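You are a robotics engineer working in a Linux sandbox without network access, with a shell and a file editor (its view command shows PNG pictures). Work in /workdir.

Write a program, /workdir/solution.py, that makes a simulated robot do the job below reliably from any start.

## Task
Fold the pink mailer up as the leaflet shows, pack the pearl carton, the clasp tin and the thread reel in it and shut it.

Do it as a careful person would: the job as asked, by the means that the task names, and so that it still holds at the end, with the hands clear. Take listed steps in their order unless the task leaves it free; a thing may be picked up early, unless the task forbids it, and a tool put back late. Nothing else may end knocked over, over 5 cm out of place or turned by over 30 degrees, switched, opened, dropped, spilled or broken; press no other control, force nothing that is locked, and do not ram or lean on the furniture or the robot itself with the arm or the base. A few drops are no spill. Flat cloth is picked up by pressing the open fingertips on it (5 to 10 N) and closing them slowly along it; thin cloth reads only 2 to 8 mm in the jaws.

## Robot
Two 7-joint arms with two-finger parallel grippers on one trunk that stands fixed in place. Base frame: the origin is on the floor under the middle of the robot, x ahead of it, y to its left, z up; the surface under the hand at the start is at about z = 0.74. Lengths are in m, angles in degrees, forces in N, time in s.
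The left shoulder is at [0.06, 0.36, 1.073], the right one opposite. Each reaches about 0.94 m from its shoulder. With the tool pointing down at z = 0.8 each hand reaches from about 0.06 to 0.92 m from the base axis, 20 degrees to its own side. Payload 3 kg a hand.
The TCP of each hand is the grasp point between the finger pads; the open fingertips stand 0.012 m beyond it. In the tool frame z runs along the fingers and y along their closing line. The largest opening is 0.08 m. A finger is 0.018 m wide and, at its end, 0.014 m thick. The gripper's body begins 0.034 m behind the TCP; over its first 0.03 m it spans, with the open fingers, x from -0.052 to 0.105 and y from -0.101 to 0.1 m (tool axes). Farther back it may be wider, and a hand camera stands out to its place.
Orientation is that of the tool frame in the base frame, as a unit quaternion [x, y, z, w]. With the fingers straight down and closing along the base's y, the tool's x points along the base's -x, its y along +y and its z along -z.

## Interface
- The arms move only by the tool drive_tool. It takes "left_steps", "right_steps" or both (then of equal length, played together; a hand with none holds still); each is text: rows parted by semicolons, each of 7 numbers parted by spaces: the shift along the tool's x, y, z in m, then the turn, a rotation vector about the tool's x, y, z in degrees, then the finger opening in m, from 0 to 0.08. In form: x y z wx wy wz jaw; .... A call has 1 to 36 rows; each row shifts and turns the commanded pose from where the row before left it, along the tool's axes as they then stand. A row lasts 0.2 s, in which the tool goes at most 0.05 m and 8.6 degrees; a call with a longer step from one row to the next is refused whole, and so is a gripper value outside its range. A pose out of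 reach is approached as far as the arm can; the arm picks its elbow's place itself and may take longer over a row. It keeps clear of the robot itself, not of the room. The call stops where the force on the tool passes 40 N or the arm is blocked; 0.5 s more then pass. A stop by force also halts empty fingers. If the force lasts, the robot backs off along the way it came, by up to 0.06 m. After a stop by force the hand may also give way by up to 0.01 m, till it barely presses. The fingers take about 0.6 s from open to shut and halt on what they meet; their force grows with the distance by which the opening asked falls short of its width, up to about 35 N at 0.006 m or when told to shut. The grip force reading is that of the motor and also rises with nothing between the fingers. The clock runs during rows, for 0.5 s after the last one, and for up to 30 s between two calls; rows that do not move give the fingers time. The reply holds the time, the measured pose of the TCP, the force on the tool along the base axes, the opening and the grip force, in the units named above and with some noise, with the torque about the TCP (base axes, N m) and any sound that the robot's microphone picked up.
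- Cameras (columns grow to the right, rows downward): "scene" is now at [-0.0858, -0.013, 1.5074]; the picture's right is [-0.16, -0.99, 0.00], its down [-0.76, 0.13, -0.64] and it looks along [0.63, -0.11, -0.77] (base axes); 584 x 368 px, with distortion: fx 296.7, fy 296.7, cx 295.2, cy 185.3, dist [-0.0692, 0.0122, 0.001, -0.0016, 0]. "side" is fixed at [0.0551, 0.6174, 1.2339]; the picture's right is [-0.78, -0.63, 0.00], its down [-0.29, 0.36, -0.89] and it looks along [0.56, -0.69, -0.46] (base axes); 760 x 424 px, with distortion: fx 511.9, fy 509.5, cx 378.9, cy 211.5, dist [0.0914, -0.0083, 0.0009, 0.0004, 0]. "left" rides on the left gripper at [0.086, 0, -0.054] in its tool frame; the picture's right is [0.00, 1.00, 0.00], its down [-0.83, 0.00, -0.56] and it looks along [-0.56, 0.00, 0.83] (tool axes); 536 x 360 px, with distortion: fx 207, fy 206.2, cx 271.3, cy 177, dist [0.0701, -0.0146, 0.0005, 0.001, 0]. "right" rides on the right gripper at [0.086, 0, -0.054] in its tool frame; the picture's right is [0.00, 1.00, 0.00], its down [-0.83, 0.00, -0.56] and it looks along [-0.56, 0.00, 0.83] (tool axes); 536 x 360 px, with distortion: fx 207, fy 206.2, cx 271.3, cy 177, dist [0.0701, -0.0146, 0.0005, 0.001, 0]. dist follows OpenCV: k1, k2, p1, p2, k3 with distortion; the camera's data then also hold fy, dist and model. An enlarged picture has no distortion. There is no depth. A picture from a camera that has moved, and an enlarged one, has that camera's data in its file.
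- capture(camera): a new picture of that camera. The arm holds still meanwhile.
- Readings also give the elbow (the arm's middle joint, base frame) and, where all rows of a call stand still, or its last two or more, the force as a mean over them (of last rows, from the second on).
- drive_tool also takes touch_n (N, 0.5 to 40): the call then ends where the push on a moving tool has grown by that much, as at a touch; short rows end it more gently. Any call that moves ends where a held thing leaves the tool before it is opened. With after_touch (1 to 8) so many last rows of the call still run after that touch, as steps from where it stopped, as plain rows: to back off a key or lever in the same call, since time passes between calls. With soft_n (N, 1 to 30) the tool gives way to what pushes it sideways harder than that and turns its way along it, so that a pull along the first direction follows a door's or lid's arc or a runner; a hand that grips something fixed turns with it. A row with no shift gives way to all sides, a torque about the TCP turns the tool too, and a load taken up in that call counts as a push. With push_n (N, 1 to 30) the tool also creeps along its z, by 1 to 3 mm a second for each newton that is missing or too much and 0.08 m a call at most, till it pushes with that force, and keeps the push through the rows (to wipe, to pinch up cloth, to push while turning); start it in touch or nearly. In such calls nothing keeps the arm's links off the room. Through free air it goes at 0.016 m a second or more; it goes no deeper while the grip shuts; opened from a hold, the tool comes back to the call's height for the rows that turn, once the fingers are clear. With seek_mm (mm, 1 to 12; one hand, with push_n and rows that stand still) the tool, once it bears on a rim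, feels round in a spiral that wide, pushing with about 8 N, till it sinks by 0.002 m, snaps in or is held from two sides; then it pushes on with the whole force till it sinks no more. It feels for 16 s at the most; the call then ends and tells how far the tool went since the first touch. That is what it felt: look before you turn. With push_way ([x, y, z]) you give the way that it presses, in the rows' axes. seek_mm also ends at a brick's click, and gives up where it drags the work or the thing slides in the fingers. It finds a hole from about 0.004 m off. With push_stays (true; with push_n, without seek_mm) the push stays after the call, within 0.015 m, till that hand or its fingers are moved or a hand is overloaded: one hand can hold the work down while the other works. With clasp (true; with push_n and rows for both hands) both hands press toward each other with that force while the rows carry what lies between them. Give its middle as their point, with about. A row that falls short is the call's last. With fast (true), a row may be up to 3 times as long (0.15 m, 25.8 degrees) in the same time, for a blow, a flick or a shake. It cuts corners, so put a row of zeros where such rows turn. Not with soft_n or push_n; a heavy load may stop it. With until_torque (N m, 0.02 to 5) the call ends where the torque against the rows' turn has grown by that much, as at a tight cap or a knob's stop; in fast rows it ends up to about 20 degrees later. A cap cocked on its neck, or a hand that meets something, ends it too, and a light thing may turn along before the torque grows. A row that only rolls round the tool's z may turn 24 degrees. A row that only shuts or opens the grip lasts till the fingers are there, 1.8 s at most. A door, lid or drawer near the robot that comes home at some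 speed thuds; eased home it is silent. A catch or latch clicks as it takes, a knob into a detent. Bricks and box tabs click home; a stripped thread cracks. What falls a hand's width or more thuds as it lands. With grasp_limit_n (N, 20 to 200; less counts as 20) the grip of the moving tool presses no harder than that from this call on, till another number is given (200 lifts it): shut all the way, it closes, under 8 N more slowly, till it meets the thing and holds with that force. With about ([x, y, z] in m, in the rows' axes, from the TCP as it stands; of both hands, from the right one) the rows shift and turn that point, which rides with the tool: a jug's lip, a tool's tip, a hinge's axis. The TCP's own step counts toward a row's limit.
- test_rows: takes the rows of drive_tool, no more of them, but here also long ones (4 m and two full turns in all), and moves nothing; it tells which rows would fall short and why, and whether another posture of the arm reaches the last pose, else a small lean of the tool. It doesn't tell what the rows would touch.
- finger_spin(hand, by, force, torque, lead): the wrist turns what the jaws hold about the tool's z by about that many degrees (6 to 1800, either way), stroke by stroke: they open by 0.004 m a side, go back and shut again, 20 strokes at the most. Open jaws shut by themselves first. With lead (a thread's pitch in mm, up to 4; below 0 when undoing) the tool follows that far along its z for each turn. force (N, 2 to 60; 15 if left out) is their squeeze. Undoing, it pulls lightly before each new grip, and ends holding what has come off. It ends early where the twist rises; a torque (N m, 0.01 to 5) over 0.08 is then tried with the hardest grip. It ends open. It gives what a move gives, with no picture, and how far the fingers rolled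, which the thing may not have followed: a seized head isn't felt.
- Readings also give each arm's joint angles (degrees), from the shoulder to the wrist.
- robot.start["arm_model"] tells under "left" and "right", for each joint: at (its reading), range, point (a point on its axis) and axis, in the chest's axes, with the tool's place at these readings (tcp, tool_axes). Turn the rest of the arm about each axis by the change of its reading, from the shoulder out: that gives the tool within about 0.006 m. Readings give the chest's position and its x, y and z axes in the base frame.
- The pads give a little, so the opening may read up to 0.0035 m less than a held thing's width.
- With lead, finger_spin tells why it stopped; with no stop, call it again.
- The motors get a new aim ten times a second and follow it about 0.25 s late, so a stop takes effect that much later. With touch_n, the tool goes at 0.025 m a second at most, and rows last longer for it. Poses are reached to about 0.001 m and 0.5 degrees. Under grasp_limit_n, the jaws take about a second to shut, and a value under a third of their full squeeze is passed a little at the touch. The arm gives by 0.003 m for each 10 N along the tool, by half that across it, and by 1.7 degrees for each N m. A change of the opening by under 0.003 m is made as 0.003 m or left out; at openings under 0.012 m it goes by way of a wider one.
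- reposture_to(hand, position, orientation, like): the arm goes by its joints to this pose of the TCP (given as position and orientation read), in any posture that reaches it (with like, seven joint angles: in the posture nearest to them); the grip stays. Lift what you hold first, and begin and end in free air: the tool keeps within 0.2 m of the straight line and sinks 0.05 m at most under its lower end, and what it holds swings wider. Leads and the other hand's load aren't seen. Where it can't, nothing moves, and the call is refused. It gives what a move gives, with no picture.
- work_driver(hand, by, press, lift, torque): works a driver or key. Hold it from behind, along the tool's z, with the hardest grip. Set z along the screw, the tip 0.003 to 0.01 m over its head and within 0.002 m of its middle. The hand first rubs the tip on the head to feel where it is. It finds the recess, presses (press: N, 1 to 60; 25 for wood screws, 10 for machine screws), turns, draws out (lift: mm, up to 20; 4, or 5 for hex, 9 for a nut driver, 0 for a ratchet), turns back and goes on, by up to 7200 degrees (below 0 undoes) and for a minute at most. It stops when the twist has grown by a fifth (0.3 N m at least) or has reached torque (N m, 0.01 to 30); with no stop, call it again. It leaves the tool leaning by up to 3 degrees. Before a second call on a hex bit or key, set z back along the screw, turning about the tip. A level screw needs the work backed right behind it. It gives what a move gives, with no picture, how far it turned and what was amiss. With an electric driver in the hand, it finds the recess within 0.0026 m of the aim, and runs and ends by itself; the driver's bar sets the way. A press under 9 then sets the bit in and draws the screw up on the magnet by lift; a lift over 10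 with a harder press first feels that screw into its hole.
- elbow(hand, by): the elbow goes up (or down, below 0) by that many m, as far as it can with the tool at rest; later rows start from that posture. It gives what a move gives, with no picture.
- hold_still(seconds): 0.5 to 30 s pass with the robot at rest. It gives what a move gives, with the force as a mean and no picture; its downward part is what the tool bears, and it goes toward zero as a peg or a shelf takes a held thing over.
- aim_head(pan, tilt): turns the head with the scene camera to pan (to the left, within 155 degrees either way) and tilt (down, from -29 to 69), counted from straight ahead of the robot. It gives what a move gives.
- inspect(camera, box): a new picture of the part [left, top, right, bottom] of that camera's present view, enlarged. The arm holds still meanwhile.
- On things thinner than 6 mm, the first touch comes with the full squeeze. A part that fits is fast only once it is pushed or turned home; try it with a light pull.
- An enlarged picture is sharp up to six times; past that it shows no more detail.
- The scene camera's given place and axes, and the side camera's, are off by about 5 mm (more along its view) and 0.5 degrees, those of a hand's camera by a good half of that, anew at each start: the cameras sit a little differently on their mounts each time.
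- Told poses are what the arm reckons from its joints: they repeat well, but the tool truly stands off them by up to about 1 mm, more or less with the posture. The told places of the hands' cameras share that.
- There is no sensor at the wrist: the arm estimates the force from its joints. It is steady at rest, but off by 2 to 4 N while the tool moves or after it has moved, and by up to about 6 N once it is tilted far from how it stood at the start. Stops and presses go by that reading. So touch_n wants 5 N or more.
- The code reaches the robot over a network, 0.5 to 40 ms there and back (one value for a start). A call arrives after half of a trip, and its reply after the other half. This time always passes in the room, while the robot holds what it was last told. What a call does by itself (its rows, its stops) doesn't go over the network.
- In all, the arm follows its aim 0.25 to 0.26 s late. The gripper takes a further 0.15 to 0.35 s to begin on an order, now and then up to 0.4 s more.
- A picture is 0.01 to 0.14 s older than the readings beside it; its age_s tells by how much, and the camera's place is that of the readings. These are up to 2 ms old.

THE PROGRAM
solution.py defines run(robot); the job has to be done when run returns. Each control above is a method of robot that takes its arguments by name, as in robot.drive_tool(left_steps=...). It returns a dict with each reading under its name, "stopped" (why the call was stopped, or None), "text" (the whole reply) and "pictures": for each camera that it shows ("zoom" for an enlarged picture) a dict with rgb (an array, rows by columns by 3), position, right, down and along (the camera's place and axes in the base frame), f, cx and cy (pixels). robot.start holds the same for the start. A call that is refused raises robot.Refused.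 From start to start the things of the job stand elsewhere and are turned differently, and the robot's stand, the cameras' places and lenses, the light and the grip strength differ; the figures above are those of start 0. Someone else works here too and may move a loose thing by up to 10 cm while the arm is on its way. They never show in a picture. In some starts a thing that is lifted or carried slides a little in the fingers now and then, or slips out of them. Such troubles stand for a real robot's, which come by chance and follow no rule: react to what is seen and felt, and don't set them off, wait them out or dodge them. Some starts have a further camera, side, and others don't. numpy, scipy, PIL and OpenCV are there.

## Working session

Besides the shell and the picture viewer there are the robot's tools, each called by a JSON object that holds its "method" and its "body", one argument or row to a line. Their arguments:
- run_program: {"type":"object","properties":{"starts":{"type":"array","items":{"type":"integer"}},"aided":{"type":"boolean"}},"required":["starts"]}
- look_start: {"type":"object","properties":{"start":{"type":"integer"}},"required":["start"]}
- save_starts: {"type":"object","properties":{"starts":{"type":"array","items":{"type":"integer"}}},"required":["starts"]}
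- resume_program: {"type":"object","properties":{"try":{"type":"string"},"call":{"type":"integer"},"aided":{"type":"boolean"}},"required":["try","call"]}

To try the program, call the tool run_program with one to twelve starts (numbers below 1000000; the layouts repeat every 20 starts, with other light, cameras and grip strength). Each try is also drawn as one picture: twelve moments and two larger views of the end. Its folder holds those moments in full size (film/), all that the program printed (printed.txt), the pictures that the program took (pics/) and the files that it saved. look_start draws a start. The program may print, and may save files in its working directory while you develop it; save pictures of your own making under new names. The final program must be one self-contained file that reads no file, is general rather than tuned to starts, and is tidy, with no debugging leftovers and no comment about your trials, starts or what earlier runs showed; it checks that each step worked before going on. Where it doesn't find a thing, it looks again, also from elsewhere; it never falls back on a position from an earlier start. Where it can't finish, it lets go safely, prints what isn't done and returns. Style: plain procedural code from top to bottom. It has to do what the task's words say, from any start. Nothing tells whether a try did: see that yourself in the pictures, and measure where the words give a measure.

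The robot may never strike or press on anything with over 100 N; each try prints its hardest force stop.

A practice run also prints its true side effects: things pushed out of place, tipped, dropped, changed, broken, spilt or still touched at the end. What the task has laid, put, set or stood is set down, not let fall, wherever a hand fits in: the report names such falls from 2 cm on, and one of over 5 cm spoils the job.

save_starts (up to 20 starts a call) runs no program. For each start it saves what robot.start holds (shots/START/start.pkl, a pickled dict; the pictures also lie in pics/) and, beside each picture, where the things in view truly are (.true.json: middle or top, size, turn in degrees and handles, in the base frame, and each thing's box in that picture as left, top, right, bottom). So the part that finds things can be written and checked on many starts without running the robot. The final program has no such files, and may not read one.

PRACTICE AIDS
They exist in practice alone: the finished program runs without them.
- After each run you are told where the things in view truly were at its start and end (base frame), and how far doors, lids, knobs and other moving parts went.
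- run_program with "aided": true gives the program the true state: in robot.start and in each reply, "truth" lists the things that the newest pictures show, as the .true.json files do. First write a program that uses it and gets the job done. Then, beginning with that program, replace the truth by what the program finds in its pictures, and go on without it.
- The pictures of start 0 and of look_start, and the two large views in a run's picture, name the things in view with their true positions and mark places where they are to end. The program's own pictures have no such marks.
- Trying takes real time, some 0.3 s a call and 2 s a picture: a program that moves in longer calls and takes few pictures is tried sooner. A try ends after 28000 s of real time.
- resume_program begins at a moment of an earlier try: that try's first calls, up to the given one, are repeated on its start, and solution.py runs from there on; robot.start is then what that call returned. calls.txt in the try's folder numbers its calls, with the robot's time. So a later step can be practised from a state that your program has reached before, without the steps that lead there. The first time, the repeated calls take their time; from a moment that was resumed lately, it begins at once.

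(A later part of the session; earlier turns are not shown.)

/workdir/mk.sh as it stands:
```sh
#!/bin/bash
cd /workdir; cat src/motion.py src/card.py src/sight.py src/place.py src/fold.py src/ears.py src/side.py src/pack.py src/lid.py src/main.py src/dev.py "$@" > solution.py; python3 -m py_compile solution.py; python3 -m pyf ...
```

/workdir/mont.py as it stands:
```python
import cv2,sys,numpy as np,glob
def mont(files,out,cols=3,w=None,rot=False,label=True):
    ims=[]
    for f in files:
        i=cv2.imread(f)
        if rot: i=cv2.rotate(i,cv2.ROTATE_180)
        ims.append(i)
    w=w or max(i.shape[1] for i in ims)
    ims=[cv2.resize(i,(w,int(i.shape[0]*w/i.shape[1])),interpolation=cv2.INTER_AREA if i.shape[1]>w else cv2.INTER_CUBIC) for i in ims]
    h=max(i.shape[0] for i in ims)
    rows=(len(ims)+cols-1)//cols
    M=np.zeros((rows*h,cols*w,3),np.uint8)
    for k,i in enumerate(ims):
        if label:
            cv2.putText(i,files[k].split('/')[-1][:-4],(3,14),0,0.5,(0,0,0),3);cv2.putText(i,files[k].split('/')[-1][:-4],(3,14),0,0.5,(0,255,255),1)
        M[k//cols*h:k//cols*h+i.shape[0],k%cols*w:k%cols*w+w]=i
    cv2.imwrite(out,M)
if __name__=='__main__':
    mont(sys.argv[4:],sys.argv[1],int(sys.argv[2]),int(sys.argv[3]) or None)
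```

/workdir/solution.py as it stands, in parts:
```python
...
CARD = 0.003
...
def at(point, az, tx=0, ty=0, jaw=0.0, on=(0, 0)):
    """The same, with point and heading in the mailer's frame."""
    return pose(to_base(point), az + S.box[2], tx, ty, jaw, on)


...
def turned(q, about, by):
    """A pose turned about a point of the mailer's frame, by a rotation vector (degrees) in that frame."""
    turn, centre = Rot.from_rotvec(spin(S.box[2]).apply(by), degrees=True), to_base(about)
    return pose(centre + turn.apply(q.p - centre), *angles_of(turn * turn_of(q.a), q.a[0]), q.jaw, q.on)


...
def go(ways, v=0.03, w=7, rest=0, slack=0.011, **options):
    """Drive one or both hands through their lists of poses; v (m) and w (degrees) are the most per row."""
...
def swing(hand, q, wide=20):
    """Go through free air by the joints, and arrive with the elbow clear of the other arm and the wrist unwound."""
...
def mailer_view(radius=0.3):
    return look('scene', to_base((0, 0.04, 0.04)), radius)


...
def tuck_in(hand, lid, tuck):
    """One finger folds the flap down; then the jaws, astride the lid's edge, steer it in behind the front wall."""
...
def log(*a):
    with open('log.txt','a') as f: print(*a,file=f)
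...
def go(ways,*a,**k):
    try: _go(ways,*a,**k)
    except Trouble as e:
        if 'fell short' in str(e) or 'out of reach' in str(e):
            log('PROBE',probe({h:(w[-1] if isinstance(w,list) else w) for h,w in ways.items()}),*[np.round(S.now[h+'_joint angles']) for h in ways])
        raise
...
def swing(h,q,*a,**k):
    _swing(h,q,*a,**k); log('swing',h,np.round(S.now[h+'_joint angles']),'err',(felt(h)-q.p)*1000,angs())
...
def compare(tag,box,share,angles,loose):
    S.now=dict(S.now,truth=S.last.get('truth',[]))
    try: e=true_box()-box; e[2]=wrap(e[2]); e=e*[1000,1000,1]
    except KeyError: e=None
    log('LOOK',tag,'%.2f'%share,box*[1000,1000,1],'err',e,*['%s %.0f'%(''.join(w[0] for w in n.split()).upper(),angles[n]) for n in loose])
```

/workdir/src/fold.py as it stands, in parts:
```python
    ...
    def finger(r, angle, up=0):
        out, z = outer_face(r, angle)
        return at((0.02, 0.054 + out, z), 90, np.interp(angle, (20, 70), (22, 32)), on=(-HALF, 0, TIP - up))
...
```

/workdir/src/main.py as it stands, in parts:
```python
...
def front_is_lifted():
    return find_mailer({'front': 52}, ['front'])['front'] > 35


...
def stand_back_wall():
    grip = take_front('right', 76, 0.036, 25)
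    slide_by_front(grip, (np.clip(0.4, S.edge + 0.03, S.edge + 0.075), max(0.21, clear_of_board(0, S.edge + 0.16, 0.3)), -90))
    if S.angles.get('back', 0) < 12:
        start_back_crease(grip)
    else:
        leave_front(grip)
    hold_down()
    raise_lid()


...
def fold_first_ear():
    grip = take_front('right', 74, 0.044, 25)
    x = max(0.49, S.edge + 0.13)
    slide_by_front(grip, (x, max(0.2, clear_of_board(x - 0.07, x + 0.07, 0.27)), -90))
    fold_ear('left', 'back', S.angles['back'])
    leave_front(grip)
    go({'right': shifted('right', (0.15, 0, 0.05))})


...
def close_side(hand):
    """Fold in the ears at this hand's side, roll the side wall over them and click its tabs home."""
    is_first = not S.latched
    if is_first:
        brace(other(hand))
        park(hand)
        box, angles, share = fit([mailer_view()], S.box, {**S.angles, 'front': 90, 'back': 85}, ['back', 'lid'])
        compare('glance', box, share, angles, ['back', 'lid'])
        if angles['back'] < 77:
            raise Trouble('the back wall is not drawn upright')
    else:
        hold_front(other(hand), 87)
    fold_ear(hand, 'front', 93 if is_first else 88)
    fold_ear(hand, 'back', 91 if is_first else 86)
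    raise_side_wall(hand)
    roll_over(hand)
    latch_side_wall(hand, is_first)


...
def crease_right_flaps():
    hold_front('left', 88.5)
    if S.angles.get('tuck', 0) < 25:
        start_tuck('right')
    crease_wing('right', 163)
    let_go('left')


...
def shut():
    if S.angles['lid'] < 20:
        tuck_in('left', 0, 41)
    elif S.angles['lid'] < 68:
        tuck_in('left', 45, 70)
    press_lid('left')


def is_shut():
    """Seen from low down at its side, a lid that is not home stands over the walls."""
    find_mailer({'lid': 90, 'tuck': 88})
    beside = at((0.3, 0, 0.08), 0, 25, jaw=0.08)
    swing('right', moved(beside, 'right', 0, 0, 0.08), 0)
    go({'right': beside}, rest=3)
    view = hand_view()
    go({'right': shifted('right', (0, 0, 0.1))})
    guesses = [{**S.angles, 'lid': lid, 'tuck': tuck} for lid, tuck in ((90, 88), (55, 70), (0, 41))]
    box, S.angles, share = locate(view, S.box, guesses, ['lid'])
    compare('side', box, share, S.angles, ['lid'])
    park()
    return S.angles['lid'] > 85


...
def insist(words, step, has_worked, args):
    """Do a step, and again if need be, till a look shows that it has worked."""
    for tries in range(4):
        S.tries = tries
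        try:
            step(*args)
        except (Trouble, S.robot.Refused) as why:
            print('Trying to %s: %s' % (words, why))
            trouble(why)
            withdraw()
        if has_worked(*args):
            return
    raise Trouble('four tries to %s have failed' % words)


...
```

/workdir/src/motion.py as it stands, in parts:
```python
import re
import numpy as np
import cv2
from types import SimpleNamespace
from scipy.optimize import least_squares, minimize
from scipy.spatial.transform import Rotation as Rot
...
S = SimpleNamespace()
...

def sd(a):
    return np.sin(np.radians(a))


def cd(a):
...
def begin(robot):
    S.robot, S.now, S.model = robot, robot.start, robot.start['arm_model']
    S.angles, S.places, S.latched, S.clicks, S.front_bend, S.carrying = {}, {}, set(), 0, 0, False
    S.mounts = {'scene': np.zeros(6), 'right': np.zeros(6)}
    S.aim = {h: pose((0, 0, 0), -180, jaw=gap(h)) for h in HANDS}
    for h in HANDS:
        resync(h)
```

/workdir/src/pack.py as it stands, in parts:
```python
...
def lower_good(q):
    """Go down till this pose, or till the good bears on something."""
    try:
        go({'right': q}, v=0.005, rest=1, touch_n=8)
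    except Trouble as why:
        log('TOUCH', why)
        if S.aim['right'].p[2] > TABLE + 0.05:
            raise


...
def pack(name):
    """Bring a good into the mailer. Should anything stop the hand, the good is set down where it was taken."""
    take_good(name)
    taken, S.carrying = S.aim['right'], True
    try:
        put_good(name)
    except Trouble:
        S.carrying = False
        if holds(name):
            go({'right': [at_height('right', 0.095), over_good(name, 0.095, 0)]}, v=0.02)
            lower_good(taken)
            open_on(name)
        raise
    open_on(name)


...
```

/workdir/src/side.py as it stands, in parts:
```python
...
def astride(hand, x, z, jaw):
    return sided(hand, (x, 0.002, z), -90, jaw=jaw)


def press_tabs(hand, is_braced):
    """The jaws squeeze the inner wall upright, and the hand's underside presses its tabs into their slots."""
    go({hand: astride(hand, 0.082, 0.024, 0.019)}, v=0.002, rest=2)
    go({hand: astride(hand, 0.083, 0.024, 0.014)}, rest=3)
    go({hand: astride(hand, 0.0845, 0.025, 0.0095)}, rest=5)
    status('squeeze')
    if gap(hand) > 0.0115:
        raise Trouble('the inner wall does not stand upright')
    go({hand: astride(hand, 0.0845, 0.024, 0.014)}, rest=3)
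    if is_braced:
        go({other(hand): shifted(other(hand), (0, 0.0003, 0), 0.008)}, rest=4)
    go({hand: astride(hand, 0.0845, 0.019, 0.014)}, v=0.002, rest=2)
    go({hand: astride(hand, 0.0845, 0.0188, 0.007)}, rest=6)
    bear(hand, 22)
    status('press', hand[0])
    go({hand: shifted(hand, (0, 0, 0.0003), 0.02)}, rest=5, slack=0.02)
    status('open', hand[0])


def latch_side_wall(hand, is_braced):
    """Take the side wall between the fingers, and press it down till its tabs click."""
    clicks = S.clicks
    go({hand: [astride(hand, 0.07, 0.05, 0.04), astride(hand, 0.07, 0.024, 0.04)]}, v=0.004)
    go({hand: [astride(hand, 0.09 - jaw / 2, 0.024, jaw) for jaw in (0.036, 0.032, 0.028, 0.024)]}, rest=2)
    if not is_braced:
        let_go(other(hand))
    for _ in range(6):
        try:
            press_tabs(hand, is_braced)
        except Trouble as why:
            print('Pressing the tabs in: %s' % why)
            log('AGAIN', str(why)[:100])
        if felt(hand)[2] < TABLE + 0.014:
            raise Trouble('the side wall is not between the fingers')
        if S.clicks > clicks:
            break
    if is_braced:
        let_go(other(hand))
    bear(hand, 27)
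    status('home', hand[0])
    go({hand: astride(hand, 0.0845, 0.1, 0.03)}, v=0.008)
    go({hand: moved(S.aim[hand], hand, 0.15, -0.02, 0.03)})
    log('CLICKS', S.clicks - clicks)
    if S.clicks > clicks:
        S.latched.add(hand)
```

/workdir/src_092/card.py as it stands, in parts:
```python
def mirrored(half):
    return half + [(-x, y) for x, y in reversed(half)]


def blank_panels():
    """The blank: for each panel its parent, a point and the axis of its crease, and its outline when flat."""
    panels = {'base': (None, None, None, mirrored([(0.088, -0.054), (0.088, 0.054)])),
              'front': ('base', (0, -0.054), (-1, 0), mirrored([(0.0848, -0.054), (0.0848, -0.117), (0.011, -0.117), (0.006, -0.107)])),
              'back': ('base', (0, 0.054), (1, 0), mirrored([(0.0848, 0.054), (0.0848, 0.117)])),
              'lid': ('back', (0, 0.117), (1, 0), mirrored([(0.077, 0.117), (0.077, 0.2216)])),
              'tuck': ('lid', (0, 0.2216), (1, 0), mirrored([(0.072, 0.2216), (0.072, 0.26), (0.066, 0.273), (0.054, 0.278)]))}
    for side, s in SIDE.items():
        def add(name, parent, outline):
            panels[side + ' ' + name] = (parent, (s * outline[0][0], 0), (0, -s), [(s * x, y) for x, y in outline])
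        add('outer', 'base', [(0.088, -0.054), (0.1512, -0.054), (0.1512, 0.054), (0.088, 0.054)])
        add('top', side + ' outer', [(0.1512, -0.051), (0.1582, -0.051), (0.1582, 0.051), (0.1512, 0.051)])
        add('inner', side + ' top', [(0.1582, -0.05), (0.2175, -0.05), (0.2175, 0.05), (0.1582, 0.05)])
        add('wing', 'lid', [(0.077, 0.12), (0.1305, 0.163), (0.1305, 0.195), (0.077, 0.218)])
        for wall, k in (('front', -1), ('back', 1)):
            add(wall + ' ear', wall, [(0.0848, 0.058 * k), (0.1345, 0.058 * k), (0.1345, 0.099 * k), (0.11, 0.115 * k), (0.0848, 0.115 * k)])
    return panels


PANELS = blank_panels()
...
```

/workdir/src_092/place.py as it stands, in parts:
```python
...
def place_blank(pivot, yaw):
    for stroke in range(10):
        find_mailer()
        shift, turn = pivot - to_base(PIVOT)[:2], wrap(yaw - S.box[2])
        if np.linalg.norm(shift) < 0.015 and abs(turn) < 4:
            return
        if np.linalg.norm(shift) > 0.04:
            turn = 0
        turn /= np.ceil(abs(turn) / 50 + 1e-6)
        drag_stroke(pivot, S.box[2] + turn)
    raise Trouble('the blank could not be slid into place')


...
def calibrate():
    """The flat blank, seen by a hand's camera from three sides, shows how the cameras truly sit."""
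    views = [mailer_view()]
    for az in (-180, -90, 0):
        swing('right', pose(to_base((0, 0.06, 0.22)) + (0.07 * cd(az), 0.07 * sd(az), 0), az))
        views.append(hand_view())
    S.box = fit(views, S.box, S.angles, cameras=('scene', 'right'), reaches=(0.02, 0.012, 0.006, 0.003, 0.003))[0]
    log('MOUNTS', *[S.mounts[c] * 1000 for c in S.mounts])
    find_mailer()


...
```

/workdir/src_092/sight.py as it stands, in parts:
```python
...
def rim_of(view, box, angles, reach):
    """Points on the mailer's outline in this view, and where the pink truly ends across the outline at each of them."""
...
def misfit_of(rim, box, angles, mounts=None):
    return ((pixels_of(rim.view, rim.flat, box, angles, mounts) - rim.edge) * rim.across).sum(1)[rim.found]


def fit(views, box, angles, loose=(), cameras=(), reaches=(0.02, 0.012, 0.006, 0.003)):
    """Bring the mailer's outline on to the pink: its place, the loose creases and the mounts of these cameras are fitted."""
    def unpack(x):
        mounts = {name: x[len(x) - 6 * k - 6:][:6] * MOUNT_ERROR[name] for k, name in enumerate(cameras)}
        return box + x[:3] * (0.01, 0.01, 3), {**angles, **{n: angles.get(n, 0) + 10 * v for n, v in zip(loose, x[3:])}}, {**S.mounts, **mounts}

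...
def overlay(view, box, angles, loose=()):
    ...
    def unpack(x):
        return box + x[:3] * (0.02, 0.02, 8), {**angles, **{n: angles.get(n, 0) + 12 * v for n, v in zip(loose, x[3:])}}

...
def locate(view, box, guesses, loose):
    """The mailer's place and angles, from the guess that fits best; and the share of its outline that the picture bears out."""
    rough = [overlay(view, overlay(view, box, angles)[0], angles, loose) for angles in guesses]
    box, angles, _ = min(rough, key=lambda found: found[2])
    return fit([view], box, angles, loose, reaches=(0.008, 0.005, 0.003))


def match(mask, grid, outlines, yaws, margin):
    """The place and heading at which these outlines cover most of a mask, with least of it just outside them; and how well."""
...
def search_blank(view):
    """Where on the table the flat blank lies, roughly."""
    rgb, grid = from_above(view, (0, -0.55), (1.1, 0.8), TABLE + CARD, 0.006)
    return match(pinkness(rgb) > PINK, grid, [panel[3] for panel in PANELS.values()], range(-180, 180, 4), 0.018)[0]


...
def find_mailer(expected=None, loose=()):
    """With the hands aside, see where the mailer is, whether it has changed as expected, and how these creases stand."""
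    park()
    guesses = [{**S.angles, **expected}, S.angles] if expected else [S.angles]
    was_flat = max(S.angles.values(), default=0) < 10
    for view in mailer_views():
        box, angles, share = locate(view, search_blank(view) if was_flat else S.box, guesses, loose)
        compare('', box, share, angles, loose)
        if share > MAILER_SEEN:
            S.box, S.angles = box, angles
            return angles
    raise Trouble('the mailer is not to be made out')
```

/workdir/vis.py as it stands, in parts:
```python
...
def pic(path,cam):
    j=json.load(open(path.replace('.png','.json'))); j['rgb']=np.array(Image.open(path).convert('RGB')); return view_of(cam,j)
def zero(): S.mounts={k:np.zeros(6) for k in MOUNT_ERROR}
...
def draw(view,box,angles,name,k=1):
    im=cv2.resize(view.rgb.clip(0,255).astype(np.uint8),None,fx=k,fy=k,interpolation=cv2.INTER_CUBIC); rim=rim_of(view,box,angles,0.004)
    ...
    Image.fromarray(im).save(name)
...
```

View /workdir/pics/a.png

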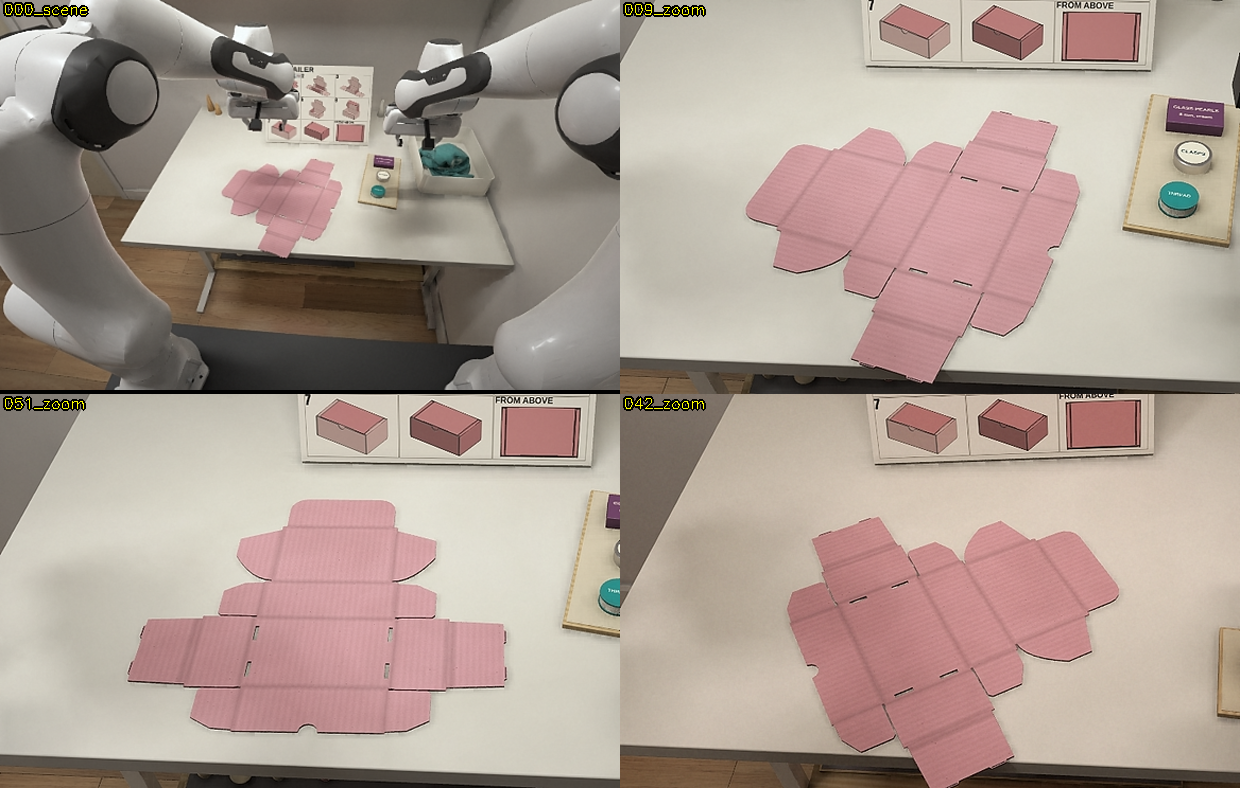

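```bash
cd /workdir && grep MOUNTS runs/093_start48/log.txt runs/093_start45/log.txt | cut -c6-120; grep -A1 MOUNTS runs/093_start48/log.txt | tail -1; cat vis.py | head -30; grep -h MOUNTS runs/09[23]_*/log.txt | sed 's/\[/ /g; s/\]/ /g' | awk '{printf "%s ",$4}'
```

```text
093_start48/log.txt:MOUNTS [-2.5  3.1  8.8 -2.3 -4.4  4.4] [-0.6  0.7  0.8  0.4  0.1 -1.7]
093_start45/log.txt:MOUNTS [-3.9  5.6 -0.1 11.   8.7 -2.6] [ 0.7 -1.7  2.3 -1.6  2.4 -3.7]
swing right [ 61. -10. -41. 140.  -9.  48. -63.] err [0.2 0.3 0.2] M(-3 -1 2 y-0 t0)
import pickle,json,glob,time,sys
for f in ('motion','card','pack','sight'): exec(open('/workdir/src/%s.py'%f).read())
np.set_printoptions(precision=1,suppress=True,linewidth=200)
from PIL import Image
def pic(path,cam):
    j=json.load(open(path.replace('.png','.json'))); j['rgb']=np.array(Image.open(path).convert('RGB')); return view_of(cam,j)
def zero(): S.mounts={k:np.zeros(6) for k in MOUNT_ERROR}
def true(s):
    T={}
    for f in glob.glob(f'/workdir/shots/{s}/pics/*.true.json'):
        j=json.load(open(f))
        for t in (j['things'] if isinstance(j,dict) else j): T[t['name']]=t
    return T
def draw(view,box,angles,name,k=1):
    im=cv2.resize(view.rgb.clip(0,255).astype(np.uint8),None,fx=k,fy=k,interpolation=cv2.INTER_CUBIC); rim=rim_of(view,box,angles,0.004)
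    for p,f in zip(pixels_of(view,rim.flat,box,angles)[rim.outer],rim.found[rim.outer]): cv2.circle(im,tuple(np.round((p+0.5)*k-0.5).astype(int)),1,(0,160,0) if f else (0,0,255),-1)
    Image.fromarray(im).save(name)
zero()
-5.8 5.7 0.6 14. 6.1 7. -10.1 2.3 18.2 -2. 1. 2.7 0.3 11.3 4.5 -0.1 8.8 0.1 2.2 -0.2 6.4 2.2 1.5 0.5 
```

```bash
cd /workdir && cat > t2.py <<'EOF'
from vis import *
import glob
for run,name,mount in (('093_start48','051_zoom',[-2.5,3.1,8.8,-2.3,-4.4,4.4]),('093_start45','042_zoom',[-3.9,5.6,-0.1,11,8.7,-2.6])):
    v=pic(f'runs/{run}/pics/{name}.png','scene')
    for m in (np.zeros(6),np.array(mount)/1000):
        zero(); S.mounts['scene']=m
        box,angles,share=locate(v,search_blank(v),[{}],())
        rim=rim_of(v,box,angles,0.003); e=np.abs(misfit_of(rim,box,angles))
        print(run,'%.2f'%share,'outer',rim.outer.sum(),'found',rim.found.sum(),'<2',(e<.002).sum(),'<3',(e<.003).sum())
        if run.endswith('48') and not m.any(): draw(v,box,angles,'pics/a.png',1)
    zero(); b,a,share=fit([v],box,{},cameras=('scene',)); print('  own mount %.2f'%share,S.mounts['scene']*1000)
EOF
python3 t2.py; for s in 21 22 23 24 25 26 27 28 29 31 32 35; do echo -n "$(grep MOUNTS runs/092_start$s/log.txt | sed 's/\[/ /g; s/\]/ /g' | awk '{print $4}'):$(grep -m1 '^LOOK' runs/092_start$s/log.txt | awk '{print $2}') "; done
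```

```text
093_start48 0.60 outer 294 found 291 <2 192 <3 275
093_start48 0.90 outer 294 found 292 <2 267 <3 279
  own mount 0.91 [ 0.   2.7  8.8 -2.5 -3.2  2.5]
093_start45 0.70 outer 291 found 271 <2 206 <3 263
093_start45 0.87 outer 290 found 282 <2 254 <3 272
  own mount 0.91 [ 0.  -1.8 -5.8  1.5  7.2 -5.6]
-5.8:0.67 5.7:0.67 0.6:0.63 14.:0.79 6.1:0.68 7.:0.52 -10.1:0.86 2.3:0.85 18.2:0.38 -2.:0.87 1.:0.84 2.7:0.82 
```

View /workdir/pics/a.png

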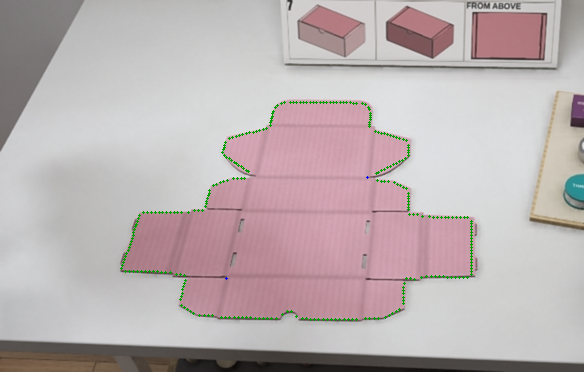

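```bash
cd /workdir && ls pics | grep -i -E 'leaf' ; grep -l -i leaflet exp/*.py | head; ls -S runs/*/pics/*zoom.png 2>/dev/null | head -0; ls runs | head -3; ls runs/001*/pics | head -20
```

```text
002_start0
003_start0
004_start0ls: cannot access 'runs/001*/pics': No such file or directory
```

```bash
cd /workdir && ls runs/002_start0/pics | grep png | tr '\n' ' '; ls pics | head -40 | tr '\n' ' '; python3 mont.py pics/a.png 3 420 $(ls runs/002_start0/pics/*zoom.png | head -9)
```

```text
000_left.png 000_right.png 000_scene.png 000_side.png 003_zoom.png 004_zoom.png 005_zoom.png 006_zoom.png 007_zoom.png 008_zoom.png 009_zoom.png 010_zoom.png 011_zoom.png 012_zoom.png 015_left.png 016_zoom.png 017_zoom.png 018_zoom.png 019_zoom.png 020_zoom.png 022_left.png 023_zoom.png a.png b.png m1.png m2.png 
```

View /workdir/pics/a.png

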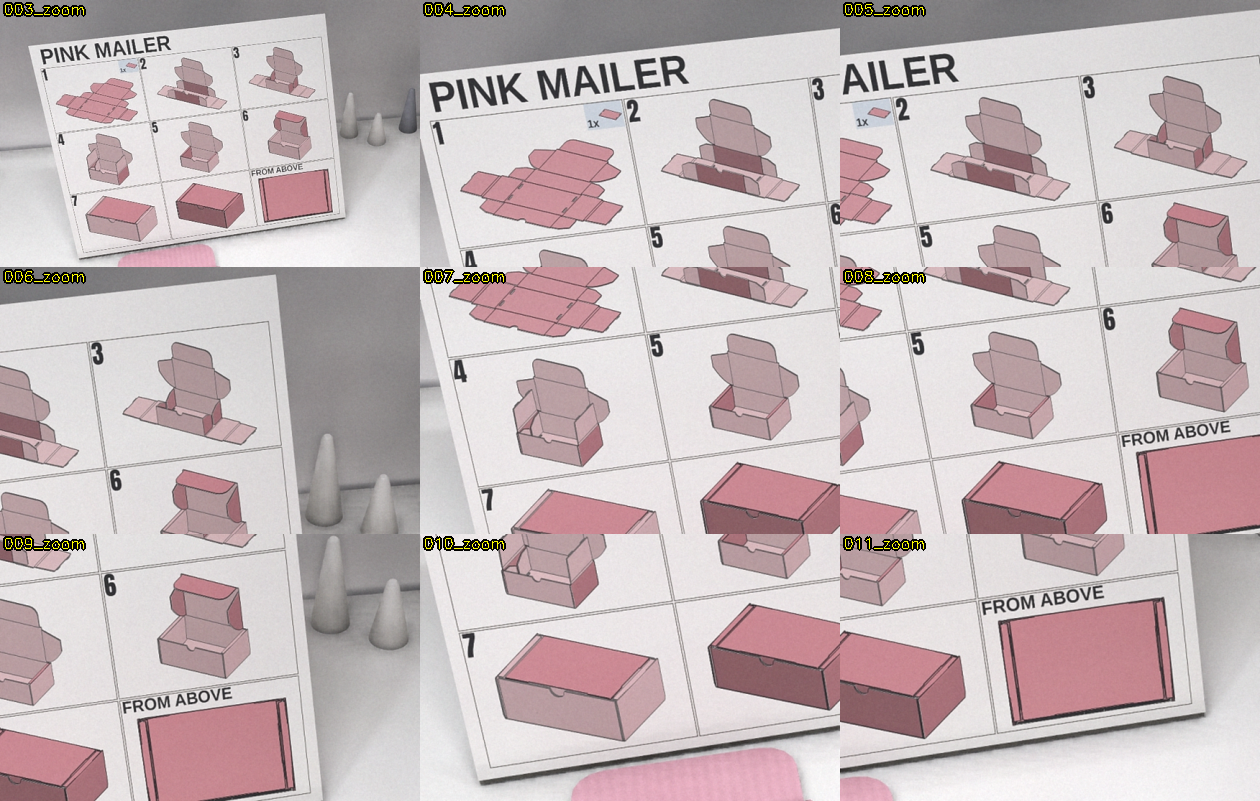

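```bash
cd /workdir && cp -r src src_093 && python3 - <<'EOF'
def sub(path, old, new):
    s=open(path).read(); assert s.count(old)==1,(path,old,s.count(old)); open(path,'w').write(s.replace(old,new))
def top(path, title):
    s=open(path).read().lstrip('\n'); open(path,'w').write('\n\n# %s\n\n'%title+s)
sub('src/motion.py',"    S.angles, S.places, S.latched, S.clicks, S.front_bend, S.carrying = {}, {}, set(), 0, 0, False\n",
"    S.angles, S.front_bend, S.latched, S.clicks = dict.fromkeys(PANELS, 0), 0, set(), 0\n    S.places, S.carrying, S.calibrated = {}, False, False\n")
sub('src/sight.py',"    return fit([view], box, angles, loose, reaches=(0.008, 0.005, 0.003))","    return fit([view], box, angles, loose, () if S.calibrated else [view.camera], (0.008, 0.005, 0.003))")
sub('src/sight.py',"max(S.angles.values(), default=0) < 10","max(S.angles.values()) < 10")
sub('src/sight.py',"**{n: angles.get(n, 0) + 10 * v","**{n: angles[n] + 10 * v")
sub('src/sight.py',"**{n: angles.get(n, 0) + 12 * v","**{n: angles[n] + 12 * v")
sub('src/place.py',"    log('MOUNTS'","    S.calibrated = True\n    log('MOUNTS'")
sub('src/main.py',"find_mailer({'front': 52}, ['front'])['front'] > 35","find_mailer({'front': 57})['front'] > 35")
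sub('src/main.py',"S.angles.get('back', 0)","S.angles['back']")
sub('src/main.py',"S.angles.get('tuck', 0)","S.angles['tuck']")
sub('src/main.py',"        S.tries = tries\n","        S.tries = tries\n")
sub('src/side.py',"def press_tabs(hand, is_braced):","def press_tabs(hand, is_braced, jaw):")
sub('src/side.py',"astride(hand, 0.0845, 0.025, 0.0095)","astride(hand, 0.0845, 0.025, jaw)")
sub('src/side.py',"    for _ in range(6):\n        try:\n            press_tabs(hand, is_braced)","    for jaw in (0.0095, 0.0095, 0.0085, 0.0085, 0.0075, 0.0075, 0.0065, 0.0065):\n        try:\n            press_tabs(hand, is_braced, jaw)")
for f,t in (('card','The mailer as a model: panels that turn about their creases'),('sight','Seeing the mailer, the table and the goods'),
            ('place','Sliding the flat blank to where it can be folded'),('fold','The front wall and the back wall'),('ears','The ears'),
            ('side','The side walls'),('pack','The goods'),('lid','The lid'),('main','The job, step by step')):
    top('src/%s.py'%f,t)
s=open('src/motion.py').read()
s=s.replace('import re\nimport numpy as np\nimport cv2\nfrom types import SimpleNamespace\nfrom scipy','''"""Fold the pink mailer up, pack the pearl carton, the clasp tin and the thread reel in it, and shut it.

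Lengths are in m and angles in degrees. S holds all that is known: the newest readings (now), each hand's
pose (aim), the mailer's place and heading (box), the angles of its creases (angles) and the goods' places.
"""
import re
from types import SimpleNamespace

import cv2
import numpy as np
from scipy''').replace('''    pass


def sd(a):''','''    """A step has not gone as it should."""


# Poses and moves

def sd(a):''')
open('src/motion.py','w').write(s)
EOF
cat > final.sh <<'EOF'
#!/bin/bash
cd /workdir
cat src/motion.py src/card.py src/sight.py src/place.py src/fold.py src/ears.py src/side.py src/pack.py src/lid.py src/main.py | grep -Ev '^\s*(status|log|compare|save|trouble|note)\(' > solution.py
python3 -m py_compile solution.py
python3 - <<'PY'
import ast,builtins
src=open('/workdir/solution.py').read(); tree=ast.parse(src); g={}; exec(src,g)
loads={n.id for n in ast.walk(tree) if isinstance(n,ast.Name) and isinstance(n.ctx,ast.Load)}
for f in tree.body:
    if isinstance(f,ast.FunctionDef):
        L={n.id for n in ast.walk(f) if isinstance(n,ast.Name) and isinstance(n.ctx,ast.Load)}
        W={n.id for n in ast.walk(f) if isinstance(n,ast.Name) and isinstance(n.ctx,ast.Store)}|{a.arg for n in ast.walk(f) if isinstance(n,ast.arguments) for a in n.args+[x for x in (n.vararg,n.kwarg) if x]}|{n.name for n in ast.walk(f) if n is not f and isinstance(n,(ast.FunctionDef,ast.ExceptHandler)) and n.name}
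        if W-L-{'_'}: print('unused in',f.name,W-L-{'_'})
        u=[n for n in L-W if n not in g and not hasattr(builtins,n)]
        if u: print('undefined in',f.name,u)
print('unused globals',[n for n in g if n not in loads and not n.startswith('__') and n!='run'])
print(len(src.split('\n')),'lines; longer than 140:',[i+1 for i,l in enumerate(src.split('\n')) if len(l)>140])
PY
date
EOF
chmod +x final.sh; ./final.sh
```

```text
unused in place_blank {'stroke'}
undefined in unpress ['by']
unused in lower_good {'why'}
unused in close_side {'box', 'share'}
unused in is_shut {'box', 'share'}
unused globals []
1358 lines; longer than 140: [321, 737, 819]
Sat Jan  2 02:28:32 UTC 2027
```

```bash
cd /workdir && python3 - <<'EOF'
import glob,re,numpy as np
for f in sorted(glob.glob('runs/09[023]_*/log.txt')):
    out=[]; st=''
    for l in open(f):
        if l.startswith('=='): st=l[3:].split(' t=')[0]
        m=re.match(r'GOOD (\w+ \w+) [\d.]+ \[(.*?)\] \[(.*?)\]',l)
        if m:
            a,b=np.array(m[2].split(),float),np.array(m[3].split(),float)
            if np.linalg.norm((a-b)[:2])>17: out.append('%s moved %.0f'%(m[1],np.linalg.norm((a-b)[:2])))
        if 'not in the jaws' in l and l.startswith('TROUBLE'): out.append(l[8:25])
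        m=re.search(r'M\((-?\d+) (-?\d+) (-?\d+) y(-?\d+)',l)
        if m and st not in('lift the front wall','find the things') and max(abs(int(m[1])),abs(int(m[2])))>25: out.append('M %s %s in %s'%(m[1],m[2],st))
    if out: print(f[5:17],out[:4])
EOF
grep -h '^LOOK  ' runs/093_start4[2-5]/log.txt | awk '{print $3,$4,$5}' | head -0
python3 - <<'EOF'
import glob,re,numpy as np
for f in sorted(glob.glob('/workdir/runs/09[23]_*/log.txt')):
    o=[]
    for l in open(f):
        if l.startswith('MOUNTS'): break
        m=re.match(r'LOOK  ([\d.]+) \[(.*?)\]',l)
        if m:
            b=np.array(m[2].split(),float); s='%.0f,%.0f,%.0f'%tuple(b)
            if not o or np.abs(b-last).max()>3: o.append(s)
            last=b
    print(f[18:25],' > '.join(o))
EOF
```

```text
090_start0/l ['M -99 -125 in lay_out', 'M -99 -125 in lay_out']
090_start10/ ['M -28 20 in lay_out', 'M -28 20 in lay_out', 'M 61 -67 in lay_out', 'M 61 -67 in lay_out']
090_start13/ ['M -106 -168 in lay_out', 'M -106 -168 in lay_out', 'M 45 -63 in lay_out', 'M 45 -63 in lay_out']
090_start15/ ['M -11 -39 in lay_out', 'M -11 -39 in lay_out', 'M -37 6 in lay_out', 'M -37 6 in lay_out']
092_start21/ ['the clasp tin is ']
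092_start31/ ['M -60 10 in close the right side', 'M -60 10 in close the right side', 'M -55 12 in close the right side', 'M -55 12 in close the right side']
093_start42/ ['the thread reel i']
093_start48/ ['clasp tin moved 17']
093_start57/ ['the thread reel i']
start21 500,118,-52 > 464,169,-51 > 463,187,-80 > 454,199,-89 > 381,161,-89
start22 590,195,-71 > 543,186,-71 > 538,196,-88 > 472,160,-87
start23 439,91,-133 > 471,226,-132 > 469,193,-94 > 394,165,-94
start24 492,1,-48 > 459,162,-46 > 447,181,-83 > 445,199,-90 > 376,160,-90
start25 523,207,138 > 575,232,137 > 557,239,174 > 522,241,-148 > 508,226,-123 > 501,199,-94 > 433,164,-93
start26 515,208,-116 > 463,218,-116 > 464,198,-92 > 461,191,-93 > 390,174,-93 > 386,171,-92 > 383,163,-93
start27 461,126,-70 > 460,183,-70 > 458,201,-87 > 390,159,-88
start28 602,111,-17 > 584,163,-17 > 573,174,-46 > 558,209,-86 > 484,158,-86 > 481,160,-89
start29 545,162,-38 > 540,155,-38 > 545,162,-38 > 540,156,-38 > 520,180,-60 > 515,172,-61 > 516,202,-86 > 509,199,-86 > 516,203,-86 > 510,199,-86 > 444,166,-85 > 445,159,-85 > 441,159,-86 > 441,162,-88 > 438,160,-89
start31 431,174,-59 > 415,194,-84 > 408,199,-89 > 340,161,-89
start32 638,117,7 > 605,154,7 > 584,163,-32 > 570,170,-55 > 555,200,-87 > 484,158,-86
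start35 463,220,8 > 446,201,-30 > 418,218,-55 > 417,239,-81 > 406,246,-88 > 338,162,-89
start42 610,185,-70 > 562,185,-70 > 566,202,-86 > 492,158,-86 > 490,160,-89
start43 421,79,-133 > 452,227,-132 > 434,202,-94 > 376,165,-94
start44 499,-1,-48 > 466,162,-47 > 467,188,-79 > 455,200,-88 > 385,160,-88
start45 514,213,138 > 568,233,138 > 546,246,176 > 506,244,-149 > 493,235,-128 > 497,205,-93 > 426,163,-93
start48 605,104,-16 > 589,155,-16 > 585,166,-45 > 581,205,-82 > 561,201,-88 > 490,159,-88
start49 535,149,-39 > 508,170,-61 > 505,196,-86 > 428,159,-86 > 429,160,-89
start51 427,179,-59 > 407,195,-85 > 403,199,-89 > 335,161,-90
start54 493,105,-108 > 455,212,-108 > 455,200,-92 > 383,162,-92
start56 466,209,-165 > 454,232,-133 > 442,204,-93 > 377,164,-93
start57 589,80,-74 > 548,183,-74 > 547,198,-88 > 478,160,-87
start58 526,216,-90 > 483,161,-90
start59 479,91,-110 > 455,213,-111 > 452,201,-92 > 383,163,-92
```

```bash
cd /workdir && python3 - <<'EOF'
def sub(path, old, new):
    s=open(path).read(); assert s.count(old)==1,(path,old,s.count(old)); open(path,'w').write(s.replace(old,new))
sub('src/place.py',"for stroke in range(10):","for _ in range(10):")
sub('src/pack.py',"    except Trouble as why:\n        log('TOUCH', why)\n","    except Trouble:\n        log('TOUCH')\n")
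sub('src/main.py',"""        box, angles, share = fit([mailer_view()], S.box, {**S.angles, 'front': 90, 'back': 85}, ['back', 'lid'])
        compare('glance', box, share, angles, ['back', 'lid'])
        if angles['back'] < 77:
""","""        _, angles, _ = fit([mailer_view()], S.box, {**S.angles, 'front': 90, 'back': 85}, ['back', 'lid'])
        log('glance', angles['back'])
        if angles['back'] < 77:
""")
sub('src/main.py',"""    box, S.angles, share = locate(view, S.box, guesses, ['lid'])
    compare('side', box, share, S.angles, ['lid'])
""","""    _, S.angles, _ = locate(view, S.box, guesses, ['lid'])
    log('side', S.angles['lid'])
""")
sub('src/main.py',"""        tuck_in('left', 45, 70)
""","""        tuck_in('left', 45, 70)
    else:
        swing('left', at((0, 0, 0.17), 180))
""")
sub('src/card.py',"""              'front': ('base', (0, -0.054), (-1, 0), mirrored([(0.0848, -0.054), (0.0848, -0.117), (0.011, -0.117), (0.006, -0.107)])),""",
"""              'front': ('base', (0, -0.054), (-1, 0), mirrored([(0.0848, -0.054), (0.0848, -0.117), (0.011, -0.117), (0.006, -0.107)])),""")
EOF
./final.sh; awk 'length>135 {print NR": "$0}' solution.py
```

```text
undefined in unpress ['by']
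unused globals []
1360 lines; longer than 140: [321, 737, 819]
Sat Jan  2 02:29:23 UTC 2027
309:               'front': ('base', (0, -0.054), (-1, 0), mirrored([(0.0848, -0.054), (0.0848, -0.117), (0.011, -0.117), (0.006, -0.107)])),
321:             add(wall + ' ear', wall, [(0.0848, 0.058 * k), (0.1345, 0.058 * k), (0.1345, 0.099 * k), (0.11, 0.115 * k), (0.0848, 0.115 * k)])
470:         return box + x[:3] * (0.01, 0.01, 3), {**angles, **{n: angles[n] + 10 * v for n, v in zip(loose, x[3:])}}, {**S.mounts, **mounts}
737:     q = turned(at((grip.x * s, -0.054, CARD / 2 + (r or grip.r)), 90 - 90 * s, grip.lean, 0, jaw), (0, -0.054, CARD / 2), (90 - angle, 0, 0))
819:     go({'left': [finger(0.09, a) for a in (125, 112)] + [finger(0.2, 108)] + [finger(0.2, a) for a in (98, 88, 78, 68)] + [finger(0.28, 66)]}, v=0.012)
```

```bash
cd /workdir && python3 - <<'EOF'
def sub(path, old, new):
    s=open(path).read(); assert s.count(old)==1,(path,old,s.count(old)); open(path,'w').write(s.replace(old,new))
sub('src/card.py',"""    panels = {'base'""","""    front = [(0.0848, -0.054), (0.0848, -0.117), (0.011, -0.117), (0.006, -0.107)]
    ear = [(0.0848, 0.058), (0.1345, 0.058), (0.1345, 0.099), (0.11, 0.115), (0.0848, 0.115)]
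    panels = {'base'""")
sub('src/card.py',"mirrored([(0.0848, -0.054), (0.0848, -0.117), (0.011, -0.117), (0.006, -0.107)])","mirrored(front)")
sub('src/card.py',"[(0.0848, 0.058 * k), (0.1345, 0.058 * k), (0.1345, 0.099 * k), (0.11, 0.115 * k), (0.0848, 0.115 * k)]","[(x, k * y) for x, y in ear]")
sub('src/sight.py',"""        return box + x[:3] * (0.01, 0.01, 3), {**angles, **{n: angles[n] + 10 * v for n, v in zip(loose, x[3:])}}, {**S.mounts, **mounts}""",
"""        creases = {name: angles[name] + 10 * v for name, v in zip(loose, x[3:])}
        return box + x[:3] * (0.01, 0.01, 3), {**angles, **creases}, {**S.mounts, **mounts}""")
sub('src/fold.py',"""    q = turned(at((grip.x * s, -0.054, CARD / 2 + (r or grip.r)), 90 - 90 * s, grip.lean, 0, jaw), (0, -0.054, CARD / 2), (90 - angle, 0, 0))""",
"""    upright = at((grip.x * s, -0.054, CARD / 2 + (r or grip.r)), 90 - 90 * s, grip.lean, 0, jaw)
    q = turned(upright, (0, -0.054, CARD / 2), (90 - angle, 0, 0))""")
sub('src/fold.py',"""    go({'left': [finger(0.09, a) for a in (125, 112)] + [finger(0.2, 108)] + [finger(0.2, a) for a in (98, 88, 78, 68)] + [finger(0.28, 66)]}, v=0.012)""",
"""    ease = [finger(0.09, a) for a in (125, 112)] + [finger(0.2, a) for a in (108, 98, 88, 78, 68)]
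    go({'left': ease + [finger(0.28, 66)]}, v=0.012)""")
EOF
./final.sh; grep -n -E 'truth|open\(|pickle|start ?[0-9]|debug|TODO' solution.py; sed -n 1,40p solution.py
```

```text
undefined in unpress ['by']
unused globals []
1365 lines; longer than 140: []
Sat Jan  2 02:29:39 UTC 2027
"""Fold the pink mailer up, pack the pearl carton, the clasp tin and the thread reel in it, and shut it.

Lengths are in m and angles in degrees. S holds all that is known: the newest readings (now), each hand's
pose (aim), the mailer's place and heading (box), the angles of its creases (angles) and the goods' places.
"""
import re
from types import SimpleNamespace

import cv2
import numpy as np
from scipy.optimize import least_squares, minimize
from scipy.spatial.transform import Rotation as Rot

TABLE = 0.74
CARD = 0.003
TIP = 0.012
HALF = 0.0087
HANDS = ('left', 'right')
SHOULDER = {'left': np.array([0.06, 0.36]), 'right': np.array([0.06, -0.36])}
SIDE = {'left': -1, 'right': 1}
MIDDLE_HEADING = {'left': -240, 'right': -90}
PARKED = {'left': (0.5, 0.62, 0.98), 'right': (0.5, -0.2, 0.98)}
ELBOW_LIMIT = -0.385
S = SimpleNamespace()


class Trouble(Exception):
    """A step has not gone as it should."""


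# Poses and moves

def sd(a):
    return np.sin(np.radians(a))


def cd(a):
    return np.cos(np.radians(a))
```

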